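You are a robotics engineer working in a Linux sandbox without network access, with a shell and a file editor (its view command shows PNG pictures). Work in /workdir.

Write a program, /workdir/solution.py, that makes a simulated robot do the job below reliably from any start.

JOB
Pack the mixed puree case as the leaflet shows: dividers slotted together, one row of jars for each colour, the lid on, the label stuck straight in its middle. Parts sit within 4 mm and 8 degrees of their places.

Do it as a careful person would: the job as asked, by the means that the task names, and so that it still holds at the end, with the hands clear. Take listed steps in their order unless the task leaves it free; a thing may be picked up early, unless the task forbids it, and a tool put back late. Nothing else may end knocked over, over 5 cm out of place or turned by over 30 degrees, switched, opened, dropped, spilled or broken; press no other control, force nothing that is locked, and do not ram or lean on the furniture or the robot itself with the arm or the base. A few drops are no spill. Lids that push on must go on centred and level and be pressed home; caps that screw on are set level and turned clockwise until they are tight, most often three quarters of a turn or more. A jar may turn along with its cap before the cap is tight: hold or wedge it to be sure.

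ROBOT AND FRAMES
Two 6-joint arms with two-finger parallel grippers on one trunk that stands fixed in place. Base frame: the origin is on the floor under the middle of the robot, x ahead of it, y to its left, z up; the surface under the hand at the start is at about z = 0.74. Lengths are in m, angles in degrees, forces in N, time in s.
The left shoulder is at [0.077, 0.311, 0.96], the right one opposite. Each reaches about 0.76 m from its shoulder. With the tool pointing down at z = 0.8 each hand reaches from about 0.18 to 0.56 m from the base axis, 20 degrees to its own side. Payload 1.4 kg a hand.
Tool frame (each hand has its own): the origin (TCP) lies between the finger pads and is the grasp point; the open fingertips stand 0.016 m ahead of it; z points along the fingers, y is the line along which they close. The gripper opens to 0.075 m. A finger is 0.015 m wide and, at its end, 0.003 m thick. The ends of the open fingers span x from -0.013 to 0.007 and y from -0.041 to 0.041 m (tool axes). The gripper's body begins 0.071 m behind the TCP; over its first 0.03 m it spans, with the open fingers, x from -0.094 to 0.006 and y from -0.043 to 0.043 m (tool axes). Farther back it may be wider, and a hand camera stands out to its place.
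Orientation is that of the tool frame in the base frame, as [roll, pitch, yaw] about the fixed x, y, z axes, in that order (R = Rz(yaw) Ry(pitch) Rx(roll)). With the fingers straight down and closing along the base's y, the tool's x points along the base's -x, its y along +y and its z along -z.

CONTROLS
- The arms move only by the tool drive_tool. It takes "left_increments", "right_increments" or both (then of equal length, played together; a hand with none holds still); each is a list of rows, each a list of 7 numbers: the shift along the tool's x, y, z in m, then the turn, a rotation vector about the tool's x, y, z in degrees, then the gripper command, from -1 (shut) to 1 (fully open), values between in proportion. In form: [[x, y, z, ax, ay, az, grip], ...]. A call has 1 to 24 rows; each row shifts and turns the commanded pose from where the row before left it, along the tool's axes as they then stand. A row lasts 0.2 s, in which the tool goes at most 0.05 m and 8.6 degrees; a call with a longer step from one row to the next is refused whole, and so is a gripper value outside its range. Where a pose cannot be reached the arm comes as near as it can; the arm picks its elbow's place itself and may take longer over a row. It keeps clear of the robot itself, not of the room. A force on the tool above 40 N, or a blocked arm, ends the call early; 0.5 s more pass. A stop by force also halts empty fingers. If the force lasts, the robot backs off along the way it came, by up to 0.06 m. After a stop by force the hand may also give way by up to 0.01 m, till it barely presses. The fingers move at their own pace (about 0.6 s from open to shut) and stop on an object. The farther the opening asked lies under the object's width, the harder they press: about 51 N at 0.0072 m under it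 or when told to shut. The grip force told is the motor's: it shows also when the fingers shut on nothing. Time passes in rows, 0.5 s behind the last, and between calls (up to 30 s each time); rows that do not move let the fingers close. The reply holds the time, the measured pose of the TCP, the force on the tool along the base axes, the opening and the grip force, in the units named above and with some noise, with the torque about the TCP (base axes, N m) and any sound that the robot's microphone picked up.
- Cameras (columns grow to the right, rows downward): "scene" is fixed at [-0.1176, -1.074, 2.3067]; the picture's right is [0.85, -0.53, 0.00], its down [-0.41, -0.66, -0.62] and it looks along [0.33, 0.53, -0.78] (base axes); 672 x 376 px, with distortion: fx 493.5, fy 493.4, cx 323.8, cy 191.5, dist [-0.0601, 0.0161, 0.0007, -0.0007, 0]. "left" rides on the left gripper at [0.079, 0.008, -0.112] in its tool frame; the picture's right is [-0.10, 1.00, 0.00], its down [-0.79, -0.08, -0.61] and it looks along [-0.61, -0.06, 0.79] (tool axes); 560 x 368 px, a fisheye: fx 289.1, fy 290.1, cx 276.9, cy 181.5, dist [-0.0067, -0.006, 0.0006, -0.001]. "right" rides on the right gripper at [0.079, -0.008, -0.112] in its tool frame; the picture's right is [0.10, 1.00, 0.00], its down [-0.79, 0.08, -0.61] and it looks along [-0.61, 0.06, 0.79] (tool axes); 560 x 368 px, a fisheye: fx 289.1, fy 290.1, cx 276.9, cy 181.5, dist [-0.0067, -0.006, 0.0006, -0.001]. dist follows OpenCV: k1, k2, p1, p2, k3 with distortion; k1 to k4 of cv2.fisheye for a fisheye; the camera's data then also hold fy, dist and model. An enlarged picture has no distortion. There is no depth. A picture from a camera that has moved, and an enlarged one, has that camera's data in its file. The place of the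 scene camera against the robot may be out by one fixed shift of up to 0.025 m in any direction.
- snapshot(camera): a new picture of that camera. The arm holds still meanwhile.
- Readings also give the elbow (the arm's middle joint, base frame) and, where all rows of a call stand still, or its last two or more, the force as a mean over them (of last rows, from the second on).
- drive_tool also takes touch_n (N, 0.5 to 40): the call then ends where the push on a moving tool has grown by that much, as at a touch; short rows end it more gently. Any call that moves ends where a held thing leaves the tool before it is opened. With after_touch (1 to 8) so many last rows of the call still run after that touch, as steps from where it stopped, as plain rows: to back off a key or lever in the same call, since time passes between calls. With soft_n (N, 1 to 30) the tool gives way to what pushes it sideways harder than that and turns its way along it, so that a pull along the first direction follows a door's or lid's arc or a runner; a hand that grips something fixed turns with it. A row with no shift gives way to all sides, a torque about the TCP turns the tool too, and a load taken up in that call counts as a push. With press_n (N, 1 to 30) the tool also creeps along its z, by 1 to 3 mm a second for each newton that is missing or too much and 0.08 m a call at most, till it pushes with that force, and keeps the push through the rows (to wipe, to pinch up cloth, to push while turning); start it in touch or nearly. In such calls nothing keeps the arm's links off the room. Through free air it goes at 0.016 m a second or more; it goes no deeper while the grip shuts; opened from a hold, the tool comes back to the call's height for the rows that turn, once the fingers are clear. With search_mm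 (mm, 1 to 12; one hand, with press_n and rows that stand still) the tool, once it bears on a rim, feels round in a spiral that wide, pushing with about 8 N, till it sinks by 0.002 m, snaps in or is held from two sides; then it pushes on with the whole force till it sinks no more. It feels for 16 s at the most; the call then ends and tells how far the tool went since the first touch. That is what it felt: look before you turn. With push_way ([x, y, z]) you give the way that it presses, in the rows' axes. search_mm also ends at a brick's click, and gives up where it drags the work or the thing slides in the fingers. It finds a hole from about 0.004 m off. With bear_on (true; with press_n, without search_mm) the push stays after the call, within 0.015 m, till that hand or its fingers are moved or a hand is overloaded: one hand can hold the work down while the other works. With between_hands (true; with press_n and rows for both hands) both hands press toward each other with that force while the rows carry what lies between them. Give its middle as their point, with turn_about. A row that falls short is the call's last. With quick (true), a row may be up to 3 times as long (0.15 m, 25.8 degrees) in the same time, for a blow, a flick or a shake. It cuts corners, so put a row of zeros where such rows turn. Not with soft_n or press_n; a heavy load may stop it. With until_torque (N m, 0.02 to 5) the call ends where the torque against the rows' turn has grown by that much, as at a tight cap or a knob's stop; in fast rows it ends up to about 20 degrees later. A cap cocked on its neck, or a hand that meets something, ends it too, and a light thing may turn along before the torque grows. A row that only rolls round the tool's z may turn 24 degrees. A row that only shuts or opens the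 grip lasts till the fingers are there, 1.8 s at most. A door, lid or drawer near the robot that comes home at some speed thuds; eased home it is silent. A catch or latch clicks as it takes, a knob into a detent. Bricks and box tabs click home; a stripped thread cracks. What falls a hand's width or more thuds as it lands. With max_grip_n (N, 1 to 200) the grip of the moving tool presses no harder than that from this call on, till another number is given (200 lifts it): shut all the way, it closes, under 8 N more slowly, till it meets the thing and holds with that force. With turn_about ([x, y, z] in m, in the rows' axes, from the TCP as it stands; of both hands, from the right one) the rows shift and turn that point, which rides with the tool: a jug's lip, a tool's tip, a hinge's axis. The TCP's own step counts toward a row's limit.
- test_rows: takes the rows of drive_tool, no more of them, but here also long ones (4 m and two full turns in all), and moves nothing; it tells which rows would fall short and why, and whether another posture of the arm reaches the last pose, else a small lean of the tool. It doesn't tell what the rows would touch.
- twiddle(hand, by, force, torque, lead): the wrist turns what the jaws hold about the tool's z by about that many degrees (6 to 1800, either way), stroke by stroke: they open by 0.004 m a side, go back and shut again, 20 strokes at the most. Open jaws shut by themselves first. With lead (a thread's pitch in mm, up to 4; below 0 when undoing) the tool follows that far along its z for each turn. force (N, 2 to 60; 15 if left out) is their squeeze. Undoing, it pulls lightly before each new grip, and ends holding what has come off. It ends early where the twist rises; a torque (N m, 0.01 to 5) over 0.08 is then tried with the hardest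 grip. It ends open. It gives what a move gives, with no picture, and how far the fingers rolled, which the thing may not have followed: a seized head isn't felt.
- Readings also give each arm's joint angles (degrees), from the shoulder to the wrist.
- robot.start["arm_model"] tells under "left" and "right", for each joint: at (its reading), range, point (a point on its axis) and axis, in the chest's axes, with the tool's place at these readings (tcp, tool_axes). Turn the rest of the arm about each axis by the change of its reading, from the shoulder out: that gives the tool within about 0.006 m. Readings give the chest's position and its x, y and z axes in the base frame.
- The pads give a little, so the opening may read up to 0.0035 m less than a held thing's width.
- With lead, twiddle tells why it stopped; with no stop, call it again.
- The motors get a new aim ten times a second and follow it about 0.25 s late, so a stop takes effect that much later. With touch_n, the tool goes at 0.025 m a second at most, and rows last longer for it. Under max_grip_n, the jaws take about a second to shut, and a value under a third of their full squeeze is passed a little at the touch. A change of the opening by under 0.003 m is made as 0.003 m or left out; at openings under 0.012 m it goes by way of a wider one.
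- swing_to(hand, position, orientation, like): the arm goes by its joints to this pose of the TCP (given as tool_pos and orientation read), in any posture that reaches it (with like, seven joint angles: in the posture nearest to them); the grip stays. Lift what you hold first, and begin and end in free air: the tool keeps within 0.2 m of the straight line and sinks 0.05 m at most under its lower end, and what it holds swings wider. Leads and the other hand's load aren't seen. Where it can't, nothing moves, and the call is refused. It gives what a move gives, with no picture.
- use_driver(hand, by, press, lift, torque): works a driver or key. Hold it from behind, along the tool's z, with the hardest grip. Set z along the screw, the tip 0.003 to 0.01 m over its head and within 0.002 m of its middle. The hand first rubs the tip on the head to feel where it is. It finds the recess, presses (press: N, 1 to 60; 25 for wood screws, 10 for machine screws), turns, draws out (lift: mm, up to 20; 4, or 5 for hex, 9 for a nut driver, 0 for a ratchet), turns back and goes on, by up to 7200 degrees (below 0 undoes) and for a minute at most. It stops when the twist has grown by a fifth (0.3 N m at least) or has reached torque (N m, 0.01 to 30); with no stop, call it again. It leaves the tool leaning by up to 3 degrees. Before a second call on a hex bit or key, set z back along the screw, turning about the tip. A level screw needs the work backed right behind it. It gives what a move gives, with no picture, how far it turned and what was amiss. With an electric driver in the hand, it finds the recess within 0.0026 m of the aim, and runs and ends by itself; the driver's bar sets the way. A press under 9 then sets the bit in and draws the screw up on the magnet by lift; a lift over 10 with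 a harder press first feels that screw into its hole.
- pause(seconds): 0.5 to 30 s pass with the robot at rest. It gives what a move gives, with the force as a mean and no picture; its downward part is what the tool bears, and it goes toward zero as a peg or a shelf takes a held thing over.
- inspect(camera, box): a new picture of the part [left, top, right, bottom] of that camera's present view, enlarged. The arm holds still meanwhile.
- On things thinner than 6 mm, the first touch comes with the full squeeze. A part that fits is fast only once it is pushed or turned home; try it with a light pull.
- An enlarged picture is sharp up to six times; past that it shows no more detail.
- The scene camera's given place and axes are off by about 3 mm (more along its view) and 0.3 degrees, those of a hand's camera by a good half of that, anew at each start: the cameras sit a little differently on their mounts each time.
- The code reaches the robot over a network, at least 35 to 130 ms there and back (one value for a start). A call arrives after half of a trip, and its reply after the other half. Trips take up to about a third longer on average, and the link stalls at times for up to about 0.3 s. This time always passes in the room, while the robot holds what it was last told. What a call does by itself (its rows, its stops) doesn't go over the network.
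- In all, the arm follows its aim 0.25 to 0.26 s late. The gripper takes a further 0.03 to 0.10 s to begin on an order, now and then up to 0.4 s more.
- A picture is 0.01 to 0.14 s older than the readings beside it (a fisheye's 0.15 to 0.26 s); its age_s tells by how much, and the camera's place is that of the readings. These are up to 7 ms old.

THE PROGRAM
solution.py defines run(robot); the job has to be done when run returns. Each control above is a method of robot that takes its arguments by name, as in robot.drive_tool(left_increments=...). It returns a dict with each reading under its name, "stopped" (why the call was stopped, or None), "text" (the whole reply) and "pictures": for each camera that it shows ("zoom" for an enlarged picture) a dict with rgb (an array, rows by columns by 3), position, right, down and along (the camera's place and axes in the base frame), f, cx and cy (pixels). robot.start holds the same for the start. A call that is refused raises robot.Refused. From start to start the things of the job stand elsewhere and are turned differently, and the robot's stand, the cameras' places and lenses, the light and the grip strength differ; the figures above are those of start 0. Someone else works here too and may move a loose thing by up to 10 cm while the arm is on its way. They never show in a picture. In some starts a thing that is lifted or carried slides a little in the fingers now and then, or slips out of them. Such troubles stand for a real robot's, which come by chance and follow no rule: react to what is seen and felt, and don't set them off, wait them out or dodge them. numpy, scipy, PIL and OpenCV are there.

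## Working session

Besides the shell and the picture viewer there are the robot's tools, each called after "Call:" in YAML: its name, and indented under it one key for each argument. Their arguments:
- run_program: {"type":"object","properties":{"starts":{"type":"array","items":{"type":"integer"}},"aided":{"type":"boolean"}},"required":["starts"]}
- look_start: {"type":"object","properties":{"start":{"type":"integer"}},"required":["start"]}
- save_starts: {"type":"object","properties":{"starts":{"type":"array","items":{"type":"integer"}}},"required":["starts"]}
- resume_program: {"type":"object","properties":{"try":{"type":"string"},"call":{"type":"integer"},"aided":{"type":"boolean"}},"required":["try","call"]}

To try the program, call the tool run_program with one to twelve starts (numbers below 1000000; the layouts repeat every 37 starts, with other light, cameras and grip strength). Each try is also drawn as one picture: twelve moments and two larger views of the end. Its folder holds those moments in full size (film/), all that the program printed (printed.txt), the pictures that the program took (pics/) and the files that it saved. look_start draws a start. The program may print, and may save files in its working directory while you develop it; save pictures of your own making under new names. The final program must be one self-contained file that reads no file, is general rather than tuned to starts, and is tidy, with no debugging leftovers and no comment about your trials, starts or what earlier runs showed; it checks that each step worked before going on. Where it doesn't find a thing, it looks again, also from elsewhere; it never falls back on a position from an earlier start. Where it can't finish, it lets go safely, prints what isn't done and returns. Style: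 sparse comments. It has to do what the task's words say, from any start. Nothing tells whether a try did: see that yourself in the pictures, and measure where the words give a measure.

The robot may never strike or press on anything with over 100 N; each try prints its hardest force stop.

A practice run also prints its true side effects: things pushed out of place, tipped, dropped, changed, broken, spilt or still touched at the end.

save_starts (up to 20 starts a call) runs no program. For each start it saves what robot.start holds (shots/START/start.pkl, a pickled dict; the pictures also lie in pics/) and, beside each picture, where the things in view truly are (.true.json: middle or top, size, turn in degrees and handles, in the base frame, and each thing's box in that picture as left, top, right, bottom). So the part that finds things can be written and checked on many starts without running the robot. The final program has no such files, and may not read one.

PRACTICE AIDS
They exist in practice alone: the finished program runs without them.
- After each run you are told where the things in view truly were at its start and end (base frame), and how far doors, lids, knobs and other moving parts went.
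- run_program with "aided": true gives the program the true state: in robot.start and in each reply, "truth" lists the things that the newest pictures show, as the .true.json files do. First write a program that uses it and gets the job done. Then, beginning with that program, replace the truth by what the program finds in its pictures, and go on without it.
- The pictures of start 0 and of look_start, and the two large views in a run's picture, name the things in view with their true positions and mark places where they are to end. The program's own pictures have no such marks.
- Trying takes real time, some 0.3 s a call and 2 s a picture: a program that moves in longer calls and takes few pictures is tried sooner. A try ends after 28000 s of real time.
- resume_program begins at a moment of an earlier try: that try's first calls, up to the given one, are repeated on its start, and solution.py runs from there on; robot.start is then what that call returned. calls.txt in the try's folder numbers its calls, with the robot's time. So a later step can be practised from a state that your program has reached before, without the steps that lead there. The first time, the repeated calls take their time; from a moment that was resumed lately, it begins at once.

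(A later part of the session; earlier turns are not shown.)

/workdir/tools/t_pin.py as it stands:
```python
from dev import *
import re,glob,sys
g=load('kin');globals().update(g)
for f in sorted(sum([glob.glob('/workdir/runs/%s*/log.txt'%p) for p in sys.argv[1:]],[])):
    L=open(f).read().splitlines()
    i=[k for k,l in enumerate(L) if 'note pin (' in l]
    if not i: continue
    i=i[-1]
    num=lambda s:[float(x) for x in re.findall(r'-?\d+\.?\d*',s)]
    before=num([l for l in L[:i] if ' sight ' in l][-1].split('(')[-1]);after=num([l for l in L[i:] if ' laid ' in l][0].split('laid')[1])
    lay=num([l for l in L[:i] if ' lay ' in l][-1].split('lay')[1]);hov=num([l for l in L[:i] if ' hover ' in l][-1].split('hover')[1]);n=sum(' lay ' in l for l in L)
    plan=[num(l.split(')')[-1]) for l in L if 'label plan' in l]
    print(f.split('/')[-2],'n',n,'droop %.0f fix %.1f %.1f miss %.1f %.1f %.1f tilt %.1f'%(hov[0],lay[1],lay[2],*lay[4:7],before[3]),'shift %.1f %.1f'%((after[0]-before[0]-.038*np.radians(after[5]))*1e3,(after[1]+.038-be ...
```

Call:
run_program:
  starts: [20,21,22,23,24,25,26]

```text
start 20: the program ran to its end; ended at 1605 s after 1055 calls; force stops 0; side effects: none; picture: runs/063_start20/film.png
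truly, at the start (base frame, m): puree case middle [0.482, -0.04, 0.777], turned -101.0 degrees; long divider strip middle [0.423, -0.306, 0.772], turned -102.0 degrees; long divider strip middle [0.452, -0.312, 0.772], turned -102.0 degrees; short divider strip middle [0.482, -0.318, 0.773], turned -102.0 degrees; short divider strip middle [0.511, -0.324, 0.773], turned -102.0 degrees; short divider strip middle [0.54, -0.33, 0.773], turned -102.0 degrees; puree jar middle [0.545, 0.521, 0.774], turned 83.0 degrees; puree jar middle [0.71, 0.104, 0.774], turned 57.0 degrees; puree jar middle [0.466, 0.515, 0.774], turned 91.0 degrees; puree jar middle [0.721, -0.01, 0.774], turned -9.0 degrees; puree jar middle [0.392, 0.433, 0.774], turned -84.0 degrees; puree jar middle [0.515, 0.185, 0.774], turned 70.0 degrees; puree jar middle [0.668, 0.488, 0.774], turned -85.0 degrees; puree jar middle [0.421, 0.165, 0.774], turned -159.0 degrees; puree jar middle [0.572, 0.396, 0.774], turned -75.0 degrees; puree jar middle [0.511, 0.298, 0.774], turned 89.0 degrees
truly, at the end (base frame, m): puree case middle [0.488, -0.039, 0.777], turned -107.0 degrees; case lid middle [0.49, -0.038, 0.804], turned -107.0 degrees; case label middle [0.49, -0.037, 0.818], turned -106.0 degrees; strip holder middle [0.483, -0.319, 0.752], turned -102.0 degrees; nozzle cap middle [0.432, 0.715, 0.749], turned -95.0 degrees; nozzle cap middle [0.502, 0.675, 0.749], turned -55.0 degrees

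start 21: the program ran to its end; ended at 1531 s after 990 calls; force stops 0; side effects: none; picture: runs/063_start21/film.png
truly, at the start (base frame, m): puree case middle [0.438, -0.078, 0.777], turned 98.0 degrees; long divider strip middle [0.33, -0.365, 0.772], turned -90.0 degrees; long divider strip middle [0.36, -0.365, 0.772], turned -90.0 degrees; short divider strip middle [0.39, -0.365, 0.773], turned -90.0 degrees; short divider strip middle [0.42, -0.366, 0.773], turned -90.0 degrees; short divider strip middle [0.45, -0.366, 0.773], turned -90.0 degrees; puree jar middle [0.637, 0.171, 0.774], turned -120.0 degrees; puree jar middle [0.661, 0.049, 0.774], turned -110.0 degrees; puree jar middle [0.511, 0.408, 0.774], turned 74.0 degrees; puree jar middle [0.468, 0.146, 0.774], turned -141.0 degrees; puree jar middle [0.336, 0.386, 0.774], turned -178.0 degrees; puree jar middle [0.552, 0.138, 0.774], turned -166.0 degrees; puree jar middle [0.536, 0.263, 0.774], turned 80.0 degrees; puree jar middle [0.371, 0.119, 0.774], turned 58.0 degrees; puree jar middle [0.339, 0.255, 0.774], turned -68.0 degrees; puree jar middle [0.38, 0.464, 0.774], turned 39.0 degrees
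truly, at the end (base frame, m): puree case middle [0.481, -0.135, 0.777], turned 96.0 degrees; case lid middle [0.482, -0.133, 0.804], turned -84.0 degrees; case label middle [0.48, -0.132, 0.818], turned -86.0 degrees; strip holder middle [0.391, -0.365, 0.752], turned -90.0 degrees; nozzle cap middle [0.382, 0.665, 0.749], turned -95.0 degrees; nozzle cap middle [0.452, 0.625, 0.749], turned -55.0 degrees; nozzle cap middle [0.452, 0.71, 0.749], turned -75.0 degrees; lid rest middle [0.647, -0.403, 0.767], turned -112.0 degrees

start 22: the program ran to its end; ended at 1852 s after 1175 calls; force stops 0; side effects: none; picture: runs/063_start22/film.png
truly, at the start (base frame, m): puree case middle [0.447, -0.12, 0.777], turned -90.0 degrees; long divider strip middle [0.299, -0.397, 0.772], turned -89.0 degrees; long divider strip middle [0.329, -0.396, 0.772], turned -89.0 degrees; short divider strip middle [0.359, -0.395, 0.773], turned -89.0 degrees; short divider strip middle [0.389, -0.394, 0.773], turned -89.0 degrees; short divider strip middle [0.419, -0.394, 0.773], turned -89.0 degrees; puree jar middle [0.369, 0.323, 0.774], turned 16.0 degrees; puree jar middle [0.375, 0.113, 0.774], turned 15.0 degrees; puree jar middle [0.494, 0.246, 0.774], turned -176.0 degrees; puree jar middle [0.307, 0.031, 0.774], turned 157.0 degrees; puree jar middle [0.284, 0.314, 0.774], turned 44.0 degrees; puree jar middle [0.593, 0.058, 0.774], turned -72.0 degrees; puree jar middle [0.383, 0.235, 0.774], turned 135.0 degrees; puree jar middle [0.583, -0.121, 0.774], turned 99.0 degrees; puree jar middle [0.578, 0.408, 0.774], turned -176.0 degrees; puree jar middle [0.288, 0.184, 0.774], turned -24.0 degrees
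truly, at the end (base frame, m): puree case middle [0.573, -0.147, 0.777], turned -106.0 degrees; case lid middle [0.574, -0.148, 0.804], turned -106.0 degrees; case label middle [0.573, -0.15, 0.818], turned -106.0 degrees; strip holder middle [0.359, -0.395, 0.752], turned -88.0 degrees; nozzle cap middle [0.402, 0.575, 0.749], turned -55.0 degrees; nozzle cap middle [0.332, 0.615, 0.749], turned -95.0 degrees; nozzle cap middle [0.402, 0.66, 0.749], turned -75.0 degrees; lid rest middle [0.561, -0.466, 0.767], turned -80.0 degrees

start 23: the program ran to its end; ended at 1827 s after 1116 calls; force stops 0; side effects: none; picture: runs/063_start23/film.png
truly, at the start (base frame, m): puree case middle [0.453, -0.083, 0.777], turned -90.0 degrees; long divider strip middle [0.297, -0.407, 0.772], turned -88.0 degrees; long divider strip middle [0.327, -0.406, 0.772], turned -88.0 degrees; short divider strip middle [0.357, -0.406, 0.773], turned -88.0 degrees; short divider strip middle [0.387, -0.405, 0.773], turned -88.0 degrees; short divider strip middle [0.417, -0.404, 0.773], turned -88.0 degrees; puree jar middle [0.328, 0.495, 0.774], turned -160.0 degrees; puree jar middle [0.407, 0.212, 0.774], turned -109.0 degrees; puree jar middle [0.41, 0.112, 0.774], turned -111.0 degrees; puree jar middle [0.591, 0.035, 0.774], turned 3.0 degrees; puree jar middle [0.33, 0.403, 0.774], turned 48.0 degrees; puree jar middle [0.504, 0.458, 0.774], turned -91.0 degrees; puree jar middle [0.427, 0.311, 0.774], turned -95.0 degrees; puree jar middle [0.315, 0.12, 0.774], turned 59.0 degrees; puree jar middle [0.544, 0.108, 0.774], turned -103.0 degrees; puree jar middle [0.322, 0.241, 0.774], turned -38.0 degrees
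truly, at the end (base frame, m): puree case middle [0.331, -0.114, 0.777], turned -115.0 degrees; case lid middle [0.332, -0.114, 0.804], turned 65.0 degrees; case label middle [0.332, -0.115, 0.818], turned -115.0 degrees; strip holder middle [0.358, -0.406, 0.752], turned -89.0 degrees; nozzle cap middle [0.402, 0.625, 0.749], turned -55.0 degrees; nozzle cap middle [0.332, 0.665, 0.749], turned -95.0 degrees; label feeder middle [0.555, 0.348, 0.777], turned -93.0 degrees; lid rest middle [0.58, -0.393, 0.767], turned -78.0 degrees; nozzle cap middle [0.402, 0.71, 0.749], turned -75.0 degrees; nozzle cap middle [0.332, 0.75, 0.749], turned -115.0 degrees

start 24: the program ran to its end; ended at 1649 s after 1066 calls; force stops 0; side effects: none; picture: runs/063_start24/film.png
truly, at the start (base frame, m): puree case middle [0.34, -0.186, 0.777], turned -94.0 degrees; long divider strip middle [0.277, -0.454, 0.772], turned -95.0 degrees; long divider strip middle [0.307, -0.456, 0.772], turned -95.0 degrees; short divider strip middle [0.337, -0.459, 0.773], turned -95.0 degrees; short divider strip middle [0.367, -0.461, 0.773], turned -95.0 degrees; short divider strip middle [0.397, -0.464, 0.773], turned -95.0 degrees; puree jar middle [0.454, 0.363, 0.774], turned -80.0 degrees; puree jar middle [0.57, -0.035, 0.774], turned 25.0 degrees; puree jar middle [0.403, 0.251, 0.774], turned -156.0 degrees; puree jar middle [0.352, 0.009, 0.774], turned -121.0 degrees; puree jar middle [0.244, 0.244, 0.774], turned -107.0 degrees; puree jar middle [0.457, 0.163, 0.774], turned -17.0 degrees; puree jar middle [0.55, 0.07, 0.774], turned 166.0 degrees; puree jar middle [0.264, 0.079, 0.774], turned -28.0 degrees; puree jar middle [0.25, 0.37, 0.774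], turned -113.0 degrees; puree jar middle [0.347, 0.103, 0.774], turned 96.0 degrees
truly, at the end (base frame, m): puree case middle [0.375, -0.183, 0.777], turned -71.0 degrees; case lid middle [0.376, -0.182, 0.804], turned -71.0 degrees; case label middle [0.375, -0.18, 0.818], turned -71.0 degrees; strip holder middle [0.339, -0.459, 0.752], turned -95.0 degrees; nozzle cap middle [0.352, 0.525, 0.749], turned -55.0 degrees; nozzle cap middle [0.282, 0.565, 0.749], turned -95.0 degrees; nozzle cap middle [0.352, 0.61, 0.749], turned -75.0 degrees; nozzle cap middle [0.282, 0.65, 0.749], turned -115.0 degrees; lid rest middle [0.553, -0.492, 0.767], turned -97.0 degrees

start 25: the program ran to its end; ended at 1807 s after 1151 calls; force stops 0; side effects: none; picture: runs/063_start25/film.png
truly, at the start (base frame, m): puree case middle [0.612, -0.109, 0.777], turned 6.0 degrees; long divider strip middle [0.385, -0.437, 0.772], turned -82.0 degrees; long divider strip middle [0.415, -0.433, 0.772], turned -82.0 degrees; short divider strip middle [0.444, -0.429, 0.773], turned -82.0 degrees; short divider strip middle [0.474, -0.425, 0.773], turned -82.0 degrees; short divider strip middle [0.504, -0.42, 0.773], turned -82.0 degrees; puree jar middle [0.403, 0.368, 0.774], turned -7.0 degrees; puree jar middle [0.486, 0.05, 0.774], turned -84.0 degrees; puree jar middle [0.477, 0.248, 0.774], turned -79.0 degrees; puree jar middle [0.629, 0.107, 0.774], turned 36.0 degrees; puree jar middle [0.483, 0.324, 0.774], turned 85.0 degrees; puree jar middle [0.403, -0.029, 0.774], turned -44.0 degrees; puree jar middle [0.739, 0.34, 0.774], turned 169.0 degrees; puree jar middle [0.49, -0.257, 0.774], turned -78.0 degrees; puree jar middle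 [0.575, 0.318, 0.774], turned 151.0 degrees; puree jar middle [0.57, 0.451, 0.774], turned 1.0 degrees
truly, at the end (base frame, m): puree case middle [0.465, -0.11, 0.777], turned -10.0 degrees; case lid middle [0.467, -0.109, 0.804], turned -10.0 degrees; case label middle [0.468, -0.108, 0.818], turned 171.0 degrees; strip holder middle [0.444, -0.429, 0.752], turned -82.0 degrees; nozzle cap middle [0.432, 0.615, 0.749], turned -95.0 degrees; nozzle cap middle [0.502, 0.575, 0.749], turned -55.0 degrees; nozzle cap middle [0.432, 0.7, 0.749], turned -115.0 degrees; nozzle cap middle [0.502, 0.66, 0.749], turned -75.0 degrees

start 26: the program ran to its end; ended at 1569 s after 1034 calls; force stops 0; side effects: none; picture: runs/063_start26/film.png
truly, at the start (base frame, m): puree case middle [0.447, -0.02, 0.777], turned -90.0 degrees; long divider strip middle [0.311, -0.321, 0.772], turned -86.0 degrees; long divider strip middle [0.341, -0.319, 0.772], turned -86.0 degrees; short divider strip middle [0.371, -0.317, 0.773], turned -86.0 degrees; short divider strip middle [0.401, -0.315, 0.773], turned -86.0 degrees; short divider strip middle [0.431, -0.313, 0.773], turned -86.0 degrees; puree jar middle [0.48, 0.409, 0.774], turned -167.0 degrees; puree jar middle [0.48, 0.28, 0.774], turned -20.0 degrees; puree jar middle [0.302, -0.067, 0.774], turned 129.0 degrees; puree jar middle [0.386, 0.441, 0.774], turned 159.0 degrees; puree jar middle [0.625, 0.479, 0.774], turned -34.0 degrees; puree jar middle [0.593, -0.031, 0.774], turned -159.0 degrees; puree jar middle [0.287, 0.08, 0.774], turned -82.0 degrees; puree jar middle [0.342, 0.219, 0.774], turned 77.0 degrees; puree jar middle [0.377, 0.316, 0.774], turned 150.0 degrees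; puree jar middle [0.598, 0.231, 0.774], turned 13.0 degrees
truly, at the end (base frame, m): puree case middle [0.453, -0.021, 0.777], turned -90.0 degrees; case lid middle [0.454, -0.02, 0.804], turned -90.0 degrees; case label middle [0.453, -0.02, 0.818], turned -89.0 degrees; strip holder middle [0.372, -0.317, 0.752], turned -86.0 degrees; nozzle cap middle [0.402, 0.675, 0.749], turned -55.0 degrees; nozzle cap middle [0.332, 0.715, 0.749], turned -95.0 degrees; lid rest middle [0.586, -0.336, 0.767], turned -97.0 degrees; nozzle cap middle [0.402, 0.76, 0.749], turned -75.0 degrees; nozzle cap middle [0.332, 0.8, 0.749], turned -115.0 degrees; label feeder middle [0.633, 0.34, 0.777], turned -90.0 degrees
```

```bash
cd /workdir/tools; python t_pin.py 063; for s in 20 21 22 23 24 25 26; do echo == $s; cat ../runs/063_start$s/printed.txt | head -3; grep -E " (note|stopped) " ../runs/063_start$s/log.txt | grep -E "trouble|lost|loose" | cut -c1-150 | head -8; done
```

```text
063_start20 n 5 droop 8 fix 0.1 2.0 miss -0.0 0.1 -0.2 tilt -6.6 shift -1.0 -2.0 final -0.7 -0.1 [-1.0, -8.0]
063_start21 n 3 droop 8 fix -0.2 0.8 miss -0.2 0.1 -0.9 tilt -6.6 shift -1.0 -3.5 final -1.1 -1.0 [-1.0, -8.0]
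063_start22 n 3 droop 8 fix 1.3 0.9 miss -0.6 -0.2 -0.2 tilt -6.5 shift 2.1 -2.2 final 2.6 0.4 [-1.0, -8.0]
063_start23 n 3 droop 7 fix 0.8 1.2 miss 0.5 -0.0 -0.6 tilt -6.3 shift 0.9 -3.0 final 0.4 -0.4 [-1.0, -8.0]
063_start24 n 4 droop 8 fix -0.2 -1.1 miss 0.7 0.5 0.3 tilt -6.3 shift -1.0 -2.8 final -1.5 -0.7 [-1.0, -24.0]
063_start25 n 3 droop 6 fix -0.2 1.0 miss -0.1 0.3 -0.5 tilt -6.2 shift -2.3 -3.4 final -1.4 -0.5 [-1.0, 8.0]
063_start26 n 4 droop 7 fix 0.6 -0.0 miss -0.4 0.1 -0.2 tilt -6.4 shift -0.2 -2.6 final 0.3 -0.5 [1.0, 8.0]
== 20
== 21
== 22
#103/690 note trouble the green jar 4 is not where it was
#121/737 note loose green jar 4 0
#121/737 note lost green jar 4 the green jar 4 came loose
#121/737 note trouble the green jar 4 slipped out
== 23
#86/462 note loose purple jar 1 0
#86/462 note lost purple jar 1 the purple jar 1 came loose
#86/462 note trouble the purple jar 1 slipped out
#134/740 note loose orange jar 3 0
#134/740 note lost orange jar 3 the orange jar 3 came loose
#134/740 note trouble the orange jar 3 slipped out
== 24
== 25
#110/695 note trouble the orange jar 4 is not where it was
== 26
#72/414 note trouble the purple jar 1 is not where it was
```

View /workdir/runs/063_start22/film.png

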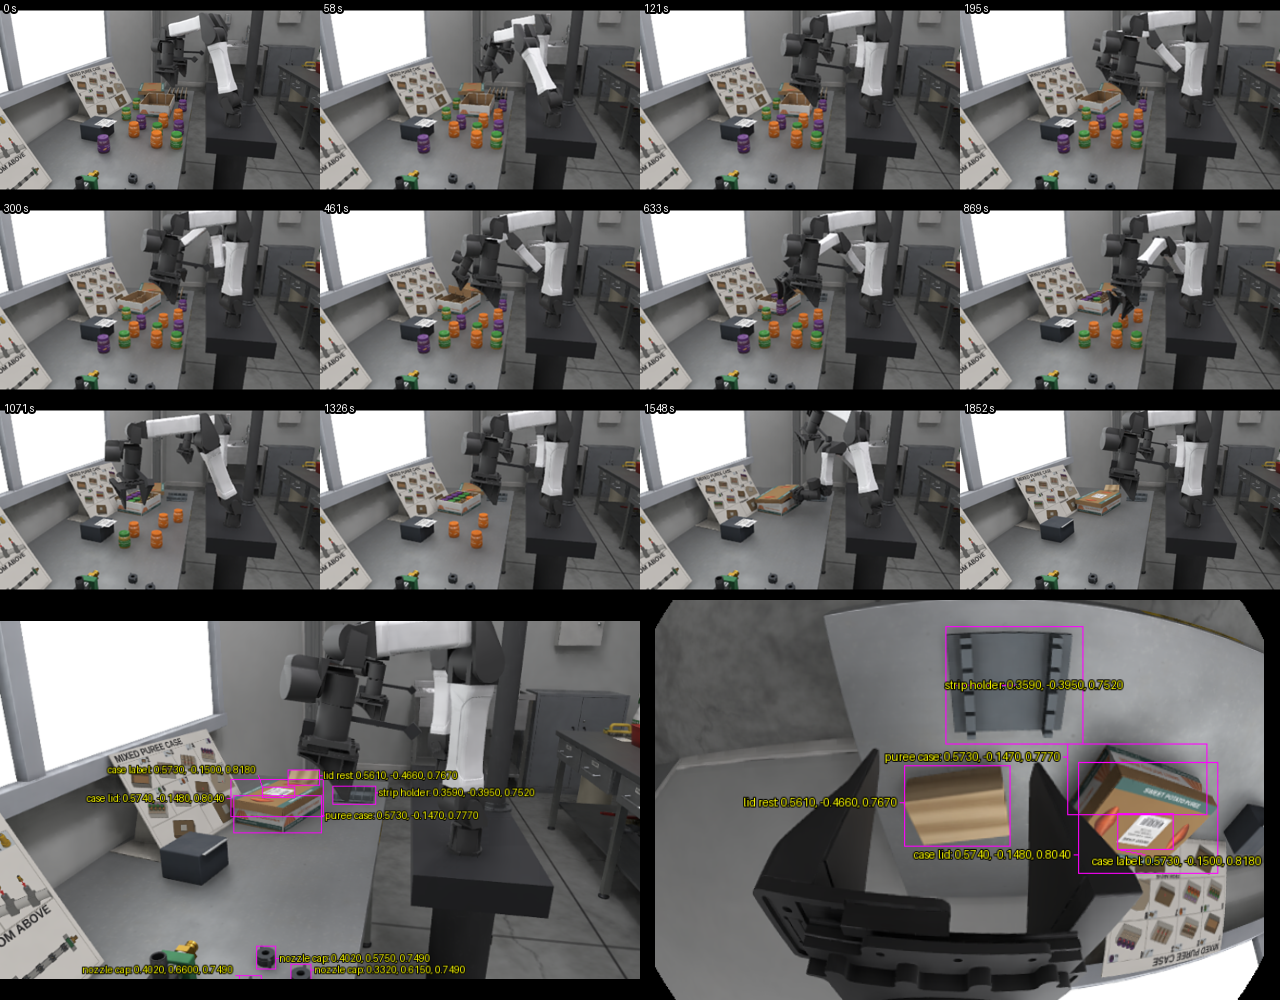

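```bash
cd /workdir/src; cat kin.py view.py track.py shot.py world.py find.py
```

```text
import re
import time
from copy import copy
from functools import lru_cache
from itertools import islice, product
from math import acos, atan2, cos, hypot, sin

import numpy as np
import cv2
from scipy.optimize import linear_sum_assignment
from scipy.spatial import ConvexHull
from scipy.spatial.distance import cdist
from scipy.spatial.transform import Rotation as Rot

SIDE = {'left': 1, 'right': -1}
LO = np.radians([-148, -88, 2, -88, 2, -118])
HI = np.radians([148, 118, 175, 88, 178, 118])
FOLDED = np.radians(155)
FLIP = np.diag([-1., 1, -1])


def rx(a):
    c, s = cos(a), sin(a)
    return np.array([[1, 0, 0], [0, c, -s], [0, s, c]])


def ry(a):
    c, s = cos(a), sin(a)
    return np.array([[c, 0, s], [0, 1, 0], [-s, 0, c]])


def rz(a):
    c, s = cos(a), sin(a)
    return np.array([[c, -s, 0], [s, c, 0], [0, 0, 1]])


def pose(p=(0, 0, 0), R=None):
    T = np.eye(4)
    T[:3, 3] = p
    if R is not None:
        T[:3, :3] = R
    return T


def inv(T):
    return pose(-T[:3, :3].T @ T[:3, 3], T[:3, :3].T)


def apply(T, P):
    return np.asarray(P, float) @ T[:3, :3].T + T[:3, 3]


def rotvec(R):
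    return Rot.from_matrix(R).as_rotvec()


def rotmat(v):
    return cv2.Rodrigues(np.asarray(v, float))[0]


def wrap(a, period=2 * np.pi):
    return (a + period / 2) % period - period / 2


def aim(heading, tilt=0.):
    """Tool axes with level jaws, the fingers leaning from straight down toward the heading."""
    return rz(heading) @ ry(-tilt) @ FLIP


def pinch(heading, dip, roll):
    """Tool axes with one finger above the other, pointing along the heading and down by the dip."""
    return aim(heading, np.pi / 2 - dip) @ rz(roll)


def chain(hand, q):
    """Joint origins, joint axes and the tool's pose."""
    R0 = rz(q[0])
    base = np.array([.06, .3 * SIDE[hand], .96])
    shoulder = base + R0 @ [.02, 0, 0]
    elbow = shoulder + R0 @ ry(q[1]) @ [0, 0, .264]
    wrist = elbow + R0 @ ry(q[1] + q[2] - np.pi / 2) @ [.245, 0, .06]
    R4 = R0 @ ry(q[1] + q[2] + q[3] - np.pi)
    cross = wrist + R4 @ [0, 0, -.074]
    R5 = R4 @ rx(q[4] - np.pi / 2)
    R = R5 @ rz(q[5]) @ FLIP
    origins = np.array([base, shoulder, elbow, wrist, cross, cross])
    axes = np.array([R0[:, 2], R0[:, 1], R0[:, 1], R0[:, 1], R4[:, 0], R5[:, 2]])
    return origins, axes, pose(cross + R @ [.044, 0, .1663], R)


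def fk(hand, q):
    return chain(hand, q)[2]


def ik(hand, T, offset=0.):
    """Joint angles with the elbow up, and the room left to the nearest limit (below 0: out of reach)."""
    (xx, yx, zx, px), (xy, yy, zy, py), (xz, _, zz, pz), _ = T.tolist()
    x, y, z = px - .044 * xx - .1663 * zx - .06, py - .044 * xy - .1663 * zy - .3 * SIDE[hand], pz - .044 * xz - .1663 * zz - .96
    yaw = atan2(y, x)
    c, s = cos(yaw), sin(yaw)
    pitch = atan2(-c * zx - s * zy, -zz)
    swing = acos(max(-1, min(1, s * zx - c * zy)))
    roll = atan2(s * xx - c * xy, c * yy - s * yx)
    r, h = hypot(x, y) - .02 + .074 * sin(pitch), z + .074 * cos(pitch)
    a, b, d = .264, hypot(.245, .06), hypot(r, h)
    bend = acos(max(-1, min(1, (d * d - a * a - b * b) / (2 * a * b))))
    q1 = atan2(r, h) - atan2(b * sin(bend), a + b * cos(bend))
    q2 = bend + atan2(.06, .245)
    q = np.array([yaw, q1, q2, pitch + np.pi - q1 - q2, swing, roll]) - offset
    return q, min(*(q - LO).tolist(), *(HI - q).tolist(), FOLDED - q[2], (bend - .35) / 2 + 10 * min(a + b - d, 0))


class View:
    """A picture with its lens; points are given in the camera's frame."""

    def __init__(self, pic):
        self.raw = np.asarray(pic['rgb'])
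        self.h, self.w = self.raw.shape[:2]
        self.f = np.array([pic['f'], pic.get('fy', pic['f'])], float)
        self.c = np.array([pic['cx'], pic['cy']], float)
        self.model = pic.get('model')
        self.k = np.asarray(pic.get('dist', [0] * 5), float)
        u, _, vt = np.linalg.svd(np.c_[pic['right'], pic['down'], pic['along']])
        self.told = pose(pic['position'], u @ vt)

    def project(self, P):
        P = np.asarray(P, float)
        k = self.k
        if self.model == 'fisheye':
            r = np.hypot(P[..., 0], P[..., 1]) + 1e-12
            t = np.minimum(np.arctan2(r, P[..., 2]), 1.7)
            t2 = t * t
            xy = P[..., :2] * (t * (1 + t2 * (k[0] + t2 * (k[1] + t2 * (k[2] + t2 * k[3])))) / r)[..., None]
        else:
            xy = P[..., :2] / np.maximum(P[..., 2:], 1e-3)
            if self.model == 'radial':
                x, y = xy[..., 0], xy[..., 1]
                r2 = np.minimum(x * x + y * y, 2)
                g = 1 + r2 * (k[0] + r2 * (k[1] + r2 * k[4]))
                xy = np.stack([x * g + 2 * k[2] * x * y + k[3] * (r2 + 2 * x * x),
                               y * g + 2 * k[3] * x * y + k[2] * (r2 + 2 * y * y)], -1)
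        return xy * self.f + self.c

    def rays(self, uv):
        want = (np.asarray(uv, float) - self.c) / self.f
        xy = want.copy()
        for _ in range(6):
            if self.model == 'fisheye':
                t = np.linalg.norm(xy, axis=-1, keepdims=True) + 1e-12
                d = np.concatenate([xy * np.sin(t) / t, np.cos(t)], -1)
            else:
                d = np.concatenate([xy, np.ones_like(xy[..., :1])], -1)
            xy = xy + want - (self.project(d) - self.c) / self.f
        return d / np.linalg.norm(d, axis=-1, keepdims=True)


def sample(img, uv):
    uv = np.asarray(uv, np.float32)
    flat = uv.reshape(-1, 2)
    pad = -len(flat) % 512
    flat = np.concatenate([flat, np.zeros((pad, 2), np.float32)]).reshape(-1, 512, 2)
    out = cv2.remap(img, flat, None, cv2.INTER_LINEAR, borderMode=cv2.BORDER_REPLICATE)
    out = out.reshape(-1, *img.shape[2:])
    return out[:len(out) - pad].reshape(*uv.shape[:-1], *img.shape[2:])


def edge(a, b, side, channel=0, width=0., step=.005):
    """Samples on a line: point, tangent, the way to the brighter side, channel, ridge width."""
    a, b = np.asarray(a, float), np.asarray(b, float)
    n = max(2, int(np.linalg.norm(b - a) / step))
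    P = a + (b - a) * ((np.arange(n) + .5) / n)[:, None]
    rest = np.r_[(b - a) / np.linalg.norm(b - a), side, channel, width]
    return np.c_[P, np.tile(rest, (n, 1))]


def nudge(T, d):
    """Shift and turn a pose in its own frame."""
    return T @ pose(d[:3], rotmat(d[3:]))


def profiles(view, T, E, maps, free, reach):
    """Edge strength across each visible sample, and how a change of pose moves the sample."""
    P = E[:, :3]
    uv = view.project(apply(T, P))
    along = view.project(apply(T, P + 1e-4 * E[:, 3:6])) - uv
    across = view.project(apply(T, P + 1e-4 * E[:, 6:9])) - uv
    along /= np.linalg.norm(along, axis=1, keepdims=True) + 1e-12
    normal = np.c_[-along[:, 1], along[:, 0]]
    scale = (normal * across).sum(1)
    normal *= np.where(scale < 0, -1, 1)[:, None]
    seen = (uv > 2).all(1) & (uv < [view.w - 3, view.h - 3]).all(1) & (sample(free, uv) > .99)
    seen &= apply(T, P)[:, 2] > .01
    E, P, uv, along, normal, scale = E[seen], P[seen], uv[seen], along[seen], normal[seen], abs(scale[seen])
    if len(E) < 4:
        return None
    offs = np.arange(-reach, reach + .1, .5)
    grid = uv[:, None] + offs[None, :, None] * normal[:, None]
    half = np.maximum(E[:, 10] * scale * 5e3, np.where(E[:, 10] > 0, .9, 0))[:, None, None] * normal[:, None]
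    score = np.zeros(grid.shape[:2])
    for c, img in enumerate(maps):
        m = E[:, 9] == c
        if not m.any():
            continue
        n, t = normal[m, None], 1.5 * along[m, None]

        def rise(g):
            return sum(sample(img, g + n + k * t) - sample(img, g - n + k * t) for k in (-1, 0, 1)) / 3
        up, down = rise(grid[m] - half[m]), -rise(grid[m] + half[m])
        ridge = np.sqrt(np.maximum(up, 0) * np.maximum(down, 0))
        score[m] = np.where(E[m, 10:] > 0, ridge, up)
    score *= sample(free, grid) > .99
    J = np.stack([((view.project(apply(nudge(T, d), P)) - uv) * normal).sum(1) for d in np.eye(6) * 1e-5], 1) / 1e-5
    return np.maximum(score, 0), J, seen


def track(view, T, E, maps, free, cov, strong=.25, noise=1., slack=1.):
    """Fit a model's pose in the camera to the picture's edges, given its likely pose and spread."""
    rng = np.random.default_rng(0)
    L = np.linalg.cholesky(cov + 1e-12 * np.eye(6))
    got = profiles(view, T, E, maps, free, 1)
    if got is None:
        return None
    spread = np.percentile(np.linalg.norm(got[1] @ L, axis=1), 80)
    reach = int(np.clip(3 * spread, 4, 40))
    z = np.zeros(6)
    if reach > 4:
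        score, J, _ = profiles(view, T, E, maps, free, reach)
        score = np.minimum(score / strong, 1.5).astype(np.float32)
        pick = slice(None, None, max(1, len(J) // 120))
        score, A = score[pick], 2 * (J @ L)[pick]
        Z = rng.normal(size=(2500, 6)) * 1.3
        for blur in (reach / 8, reach / 12, reach / 18, 1., .7, .5):
            blur = max(blur, .5)
            soft = cv2.dilate(score, np.ones((1, 2 * int(blur * 1.5) + 1), np.uint8))
            soft = np.pad(cv2.GaussianBlur(soft, (0, 1), 2 * blur), ((0, 0), (1, 1)))
            at = np.clip(np.rint(Z @ A.T).astype(int) + 2 * reach + 1, 0, 4 * reach + 2)
            value = soft[np.arange(len(A)), at].mean(1) - .004 * (Z ** 2).sum(1)
            best = Z[np.argsort(-value)[:50]]
            z = best[0]
            stir = np.linalg.cholesky(np.linalg.inv(A.T @ A / len(A) / (2 * blur) ** 2 * 6 + 4 * np.eye(6)))
            Z = np.r_[best, best[rng.integers(50, size=1500)] + rng.normal(size=(1500, 6)) @ stir.T]
    d = L @ z
    for reach, tol in ((4, 1.5), (3, 1.), (2, .7), (2, .7)):
        got = profiles(view, nudge(T, d), E, maps, free, reach + 1)
        if got is None:
            return None
        score, J, seen = got
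        offs = np.arange(-reach - 1, reach + 1.1, .5)
        k = np.argmax((score * np.exp(-.5 * (offs / (1.5 * reach)) ** 2))[:, 1:-1], 1) + 1
        i = np.arange(len(k))
        for _ in range(2):
            k = np.clip(k + (score[i, k + 1] > score[i, k]) - 1 * (score[i, k - 1] > score[i, k]), 1, len(offs) - 2)
        a, b, c = score[i, k - 1], score[i, k], score[i, k + 1]
        miss = offs[k] + np.clip(.25 * (a - c) / np.minimum(a - 2 * b + c, -1e-9), -.5, .5)
        clear = np.clip(b / strong * 2 - .6, 0, 1) * (b >= np.maximum(a, c))
        A, z0 = J @ L, np.linalg.solve(L, d)
        dz = np.zeros(6)
        for _ in range(5):
            w = clear / (1 + ((miss - A @ dz) / tol / slack) ** 2) ** 2 / noise ** 2
            H = A.T @ (w[:, None] * A) + np.eye(6)
            dz = np.linalg.solve(H, A.T @ (w * miss) - z0)
        d = L @ (z0 + dz)
    miss = miss - A @ dz
    good = np.zeros(len(E), bool)
    good[seen] = (clear > .5) & (abs(miss) < slack)
    info = J.T @ (w[:, None] * J)
    return {'T': nudge(T, d), 'info': info, 'pull': np.linalg.solve(info + 1e-3 * np.eye(6), J.T @ (w * miss)),
            'cov': L @ np.linalg.inv(H) @ L.T, 'good': good, 'seen': seen, 'shift': d, 'miss': miss,
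            'share': good.sum() / seen.sum(), 'count': int(good.sum()), 'odd': np.linalg.norm(z0 + dz)}


def finger_outline(half):
    """Corners of one finger (tool axes) at half an opening."""
    return np.array([[x, half + y, z] for z, back, thick in FINGER for x, y in ((.006, 0), (.006, thick), (back, 0), (back, thick * .6))])


FINGER = [(.016, -.008, .003), (.005, -.016, .005), (-.005, -.022, .0075), (-.015, -.028, .0105),
          (-.03, -.037, .0165), (-.045, -.055, .022), (-.062, -.09, .025)]
OUTLINE_SHIFT = [.0001, -.0004, -.0025]


class Shot(View):
    """A hand camera's picture with colour maps, and the part of it that the hand leaves free."""

    def __init__(self, pic, arm):
        super().__init__(pic)
        self.hand, self.arm, self.link = arm.hand, arm, arm.link()
        self.free = np.ones((self.h, self.w), np.float32)
        for side in (1, -1):
            self.hide(apply(inv(self.mount), finger_outline(arm.opening / 2) * [1, side, 1]), 5)
        self.hide(apply(inv(self.mount), [[x, y, z] for x in (-.094, .006) for y in np.linspace(-.05, .05, 7)
                                          for z in (-.064, -.11)]), 5)
        if self.model == 'fisheye':
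            u, v = np.meshgrid(np.arange(self.w) - self.c[0], np.arange(self.h) - self.c[1])
            self.free[np.hypot(u, v) > 1.02 * self.f[0]] = 0
        rgb = cv2.GaussianBlur(self.raw.astype(np.float32), (0, 0), .6)
        px = rgb[::3, ::3][self.free[::3, ::3] > 0]
        grey = np.full(3, 110, np.float32)
        for limit in (.3, .15):
            n = px / grey
            plain = (np.ptp(n, axis=1) < limit * n.max(1)) & (px.mean(1) > 45) & (px.max(1) < 235)
            if plain.sum() > 50:
                tint = np.median(px[plain] / px[plain].mean(1, keepdims=True), axis=0)
                grey = 110 * tint
        self.rgb = rgb / grey
        self.hide_arm(arm.partner)
        log = np.log(self.rgb + .08)
        self.rg, self.gb = log[..., 0] - log[..., 1], log[..., 1] - log[..., 2]
        self.blue = np.ascontiguousarray(self.rgb[..., 2])
        self.looks = {}

    @property
    def mount(self):
        return self.arm.mount

    def hide(self, P, margin):
        hull = cv2.convexHull(np.clip(self.project(P), -2000, 2000).astype(np.int32))
        cv2.fillPoly(self.free, [hull], 0)
        cv2.polylines(self.free, [hull], True, 0, 2 * margin)

    def hide_arm(self, arm):
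        balls = np.r_[carry(arm.tool(), hand_balls(arm.hand, round(arm.opening * 1000))), arm_balls(arm.hand, arm.link())]
        P = apply(inv(self.camera()), balls[:, :3])
        sizes = self.f[0] * (balls[:, 3] + .004) / np.linalg.norm(P, axis=1)
        for (u, v), size in zip(self.project(P[P[:, 2] > .02]), sizes[P[:, 2] > .02]):
            cv2.circle(self.free, (int(u), int(v)), int(size), 0, -1)

    def camera(self):
        return true_tool(self.hand, self.link, self.arm.err) @ self.mount

    def in_sight(self, Q):
        uv = self.project(Q)
        inside = (Q[..., 2] > .01) & (uv > 0).all(-1) & (uv < [self.w - 1, self.h - 1]).all(-1)
        return uv, inside & (sample(self.free, uv) > .99)

    def at(self, img, P):
        """A map's values at points in the room, and whether each is in sight."""
        uv, seen = self.in_sight(apply(inv(self.camera()), P))
        return sample(img, uv), seen

    def colour(self, name):
        """How much each pixel has a named look, from 0 to 1."""
        if name not in self.looks:
            rg, gb = self.rg, self.gb
            margin = {'purple': lambda: np.minimum(-gb - .2, rg - .08),
                      'green': lambda: np.minimum(gb - .22, -rg - .2),
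                      'orange': lambda: np.minimum(rg - .44, gb - .25),
                      'purple puree': lambda: np.minimum(-gb - .09, rg - .09),
                      'green puree': lambda: np.minimum(gb - .45, .36 - rg),
                      'orange puree': lambda: np.minimum(rg - .37, gb - .4),
                      'brown': lambda: np.minimum(np.minimum(rg - .08, .46 - rg), gb - .2),
                      'teal': lambda: np.minimum(-rg - .13, .2 - abs(gb)),
                      'tinted': lambda: np.hypot(rg, gb) - .27,
                      'white': lambda: np.log(self.rgb.min(2) + .08) / 16,
                      'line': lambda: cv2.morphologyEx(self.blue, cv2.MORPH_TOPHAT, np.ones((9, 9))) / 4 - .07}[name]()
            self.looks[name] = np.clip(.5 + margin / .12, 0, 1)
        return self.looks[name]


def true_mount(shots):
    """The camera's pose on the hand, from the outline of the open fingers in some pictures."""
    E = []
    for s in (1, -1):
        for (z0, b0, t0), (z1, b1, t1) in zip(FINGER[:4], FINGER[1:]):
            E.append(edge([.006, s * (.0375 + t0), z0], [.006, s * (.0375 + t1), z1], [0, s, 0], step=.002))
            E.append(edge([b0, s * .0375, z0], [b1, s * .0375, z1], [0, -s, 0], step=.002))
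    E = np.concatenate(E)
    E[:, :3] += OUTLINE_SHIFT
    grey = np.median([shot.rgb.mean(2) for shot in shots], 0)
    fit = track(shots[0], inv(shots[0].mount), E, [grey], np.ones_like(grey), np.diag([3, 3, 3, 3, 3, 3]) ** 2 * 1e-6, .15, slack=1.5)
    LOG('mount', shots[0].hand, fit)
    return inv(fit['T']) if fit and fit['share'] > .7 else shots[0].mount


def slide(before, after, T, P, maps):
    """How a held thing at T (tool axes) has slid between the pads, from its points P in two pictures."""
    def values(shot, blur, moves):
        uv = shot.project(np.array([apply(inv(shot.mount) @ move(*m) @ T, P) for m in moves]))
        v = np.hstack([sample(cv2.GaussianBlur(m, (0, 0), blur) - cv2.GaussianBlur(m, (0, 0), 3 * blur), uv) for m in maps(shot)])
        v = np.tanh(v / .08)
        return v / (np.linalg.norm(v, axis=1, keepdims=True) + 1e-6)

    def move(down, across, turn):
        return pose([-.004, 0, .008], ry(turn)) @ pose([.004, 0, -.008] - down * T[:3, 2] + across * np.cross([0, 1, 0], T[:3, 2]))
    P = P[before.in_sight(apply(inv(before.mount) @ T, P))[1]]
    best, grid = np.array([.002, 0, 0]), np.mgrid[-5:8, -1:2, -10:11].reshape(3, -1).T * [.001, .0006, .03]
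    for blur, span in ((1.3, 1), (.8, .2)):
        moves = np.r_[[[0, 0, 0]], best + span * grid]
        match = values(after, blur, moves) @ values(before, blur, moves[:1])[0]
        best = moves[np.argmax(match - .015 * np.hypot(1, np.linalg.norm(moves / [.003, .0005, .04], axis=1)))]
    LOG('slide', best * [1e3, 1e3, 57.3], match[0], match.max())
    if match.max() < .35:
        return None
    return move(*best) @ T if match.max() > match[0] + .04 else T


def seen_from(T, spread):
    """The spread of a pose T in its own axes, given that of the frame which carries it."""
    R, p = T[:3, :3].T, T[:3, 3]
    A = np.block([[R, -R @ np.cross(np.eye(3), p)], [np.zeros((3, 3)), R]])
    return A @ spread @ A.T


class Calibration:
    """One filter over both arms' hidden errors and the places of the things they look at."""
    JITTER = np.diag([.0004] * 3 + [.0012] * 3) ** 2

    def __init__(self, arms):
        self.arms = arms
        self.slots = {'left': 0, 'right': 18}
        spread = [.01] * 3 + [.012, .025, .008] + [.008, .015, .015, .045, .025, .01] + [.003] * 3 + [.005, .005, .04]
        self.x = np.zeros(36)
        self.P = np.diag(spread * 2) ** 2
        for hand in arms:
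            for p in ([.35, .1, .85], [.35, .5, .85], [.5, .3, .85]):
                q = ik(hand, pose(np.multiply(p, [1, SIDE[hand], 1]), aim(0, .2)))[0]
                H = self.slopes(lambda x: true_tool(hand, q, self.errors(hand, x)), self.own(hand))[:3]
                self.P -= self.P @ H.T @ np.linalg.solve(H @ self.P @ H.T + np.eye(3) * .012 ** 2, H @ self.P)

    def own(self, hand):
        return list(range(self.slots[hand], self.slots[hand] + 18))

    def errors(self, hand, x):
        return x[self.slots[hand]:self.slots[hand] + 18]

    def slopes(self, f, which, x=None):
        x = self.x if x is None else x
        T, H = f(x), np.zeros((6, len(x)))
        for i in which:
            y = x.copy()
            y[i] += 1e-5
            M = inv(T) @ f(y)
            H[:, i] = np.r_[M[:3, 3], M[2, 1], M[0, 2], M[1, 0]] / 1e-5
        return H

    def put(self, name, T, spread=.02, turn=.1, height=0.):
        """Start anew on where a thing stands."""
        if name not in self.slots:
            self.slots[name] = len(self.x)
            self.x = np.r_[self.x, np.zeros(4)]
            self.P = np.pad(self.P, (0, 4))
        i = self.slots[name]
        self.x[i:i + 4] = *T[:3, 3], np.arctan2(T[1, 0], T[0, 0])
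        self.P[i:i + 4] = self.P[:, i:i + 4] = 0
        self.P[i:i + 4, i:i + 4] = np.diag([spread, spread, height + 1e-5, turn]) ** 2

    def loosen(self, name, spread=.002, turn=.015):
        i = self.slots[name]
        self.P[i:i + 4, i:i + 4] += np.diag([spread, spread, 0, turn]) ** 2

    def place(self, name, x=None):
        x = self.x if x is None else x
        i = self.slots[name]
        return pose(x[i:i + 3], rz(x[i + 3]))

    def relative(self, shot, name):
        def f(x):
            return inv(true_tool(shot.hand, shot.link, self.errors(shot.hand, x)) @ shot.mount) @ self.place(name, x)
        return f, self.own(shot.hand) + list(range(self.slots[name], self.slots[name] + 4))

    def expect(self, shot, name):
        f, which = self.relative(shot, name)
        H, T = self.slopes(f, which), f(self.x)
        return T, H @ self.P @ H.T + seen_from(T, self.JITTER)

    def learn(self, shot, name, fit):
        f, which = self.relative(shot, name)
        seen = fit['T']
        noise = np.linalg.inv(fit['info'] + 1e-3 * np.eye(6)) + seen_from(seen, self.JITTER)
        x = self.x.copy()
        for _ in range(3):
            H = self.slopes(f, which, x)
            gain = self.P @ H.T @ np.linalg.inv(H @ self.P @ H.T + noise)
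            x = self.x + gain @ (difference(f(x), seen) + fit['pull'] + H @ (x - self.x))
        self.x = x
        self.P = self.P - gain @ H @ self.P
        self.P = (self.P + self.P.T) / 2
        own = self.own(shot.hand)
        self.P[own, own] += np.array([5e-5] * 3 + [1.5e-4] * 9 + [5e-5] * 3 + [1.5e-4] * 3) ** 2
        for hand, arm in self.arms.items():
            arm.correct(self.errors(hand, x))


TABLE = .74
CELL = .003


def floor_grid(z, box):
    x, y = np.meshgrid(np.arange(box[0], box[1], CELL), np.arange(box[2], box[3], CELL), indexing='ij')
    return np.stack([x, y, np.full_like(x, z)], -1)


def peaks(score, count, apart):
    score = score.copy()
    for _ in range(count):
        i, j = np.unravel_index(np.argmax(score), score.shape)
        yield i, j, score[i, j]
        cv2.circle(score, (int(j), int(i)), int(apart / CELL), -9, -1)


def search(shot, z, pattern, yaws, near=None):
    """Likely places of a flat pattern: (look, weight, rectangles as x0, x1, y0, y1) at height z."""
    P = floor_grid(z, (.1, .95, -.8, .7))
    maps = {}
    for look, _, _ in pattern:
        value, seen = shot.at(shot.colour(look), P)
        maps[look] = ((2 * value - 1) * seen).astype(np.float32)
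    n = int(max(np.hypot(*np.abs(np.reshape(r, (2, 2))).max(1)) for _, _, rects in pattern for r in rects) / CELL) + 1
    u, v = np.mgrid[-n:n + 1, -n:n + 1] * CELL
    scores = []
    for yaw in yaws:
        x, y = u * np.cos(yaw) + v * np.sin(yaw), v * np.cos(yaw) - u * np.sin(yaw)
        kernels = dict.fromkeys(maps, 0)
        for look, weight, rects in pattern:
            inside = np.any([(x >= r[0]) & (x <= r[1]) & (y >= r[2]) & (y <= r[3]) for r in rects], 0)
            kernels[look] = kernels[look] + weight * inside / inside.sum()
        scores.append(sum(cv2.filter2D(maps[k], -1, kernels[k].astype(np.float32), borderType=cv2.BORDER_CONSTANT)
                          for k in maps))
    scores = np.array(scores) / sum(abs(weight) for _, weight, _ in pattern)
    if near is not None:
        scores *= np.linalg.norm(P[..., :2] - near, axis=-1) < .14
    return [(score, pose([*P[i, j, :2], TABLE], rz(yaws[np.argmax(scores[:, i, j])])))
            for i, j, score in peaks(scores.max(0), 5, .025)]


def mirrored(*rects):
    return [r for x0, x1, y0, y1 in rects for r in ((x0, x1, y0, y1), (-x1, -x0, -y1, -y0))]


CASE_PATTERN = [('tinted', 1, [(-.1, .1, -.07, .07)]),
                ('tinted', 1, mirrored((-.105, .105, .068, .079), (.095, .107, -.078, .078))),
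                ('tinted', -1.5, mirrored((-.12, .12, .087, .1), (.116, .13, -.09, .09))),
                ('line', 1.5, mirrored((-.11, .11, .083, .089), (.113, .12, -.085, .085)))]
LID_PATTERN = [('brown', 1, [(-.12, .12, -.06, .06)]), ('teal', 2, mirrored((-.12, .12, .07, .09))),
               ('teal', -.5, mirrored((.13, .15, -.09, .09))), ('brown', -.7, mirrored((.13, .15, -.06, .06)))]
RACK = [(-.06, .115), (-.03, .115), (0, .0825), (.03, .0825), (.06, .0825)]
LABEL_PATTERN = [('white', 1, [(-.035, .035, -.035, .035)]),
                 ('white', -1, mirrored((-.045, .045, .042, .052), (.042, .049, -.045, .045)))]
```

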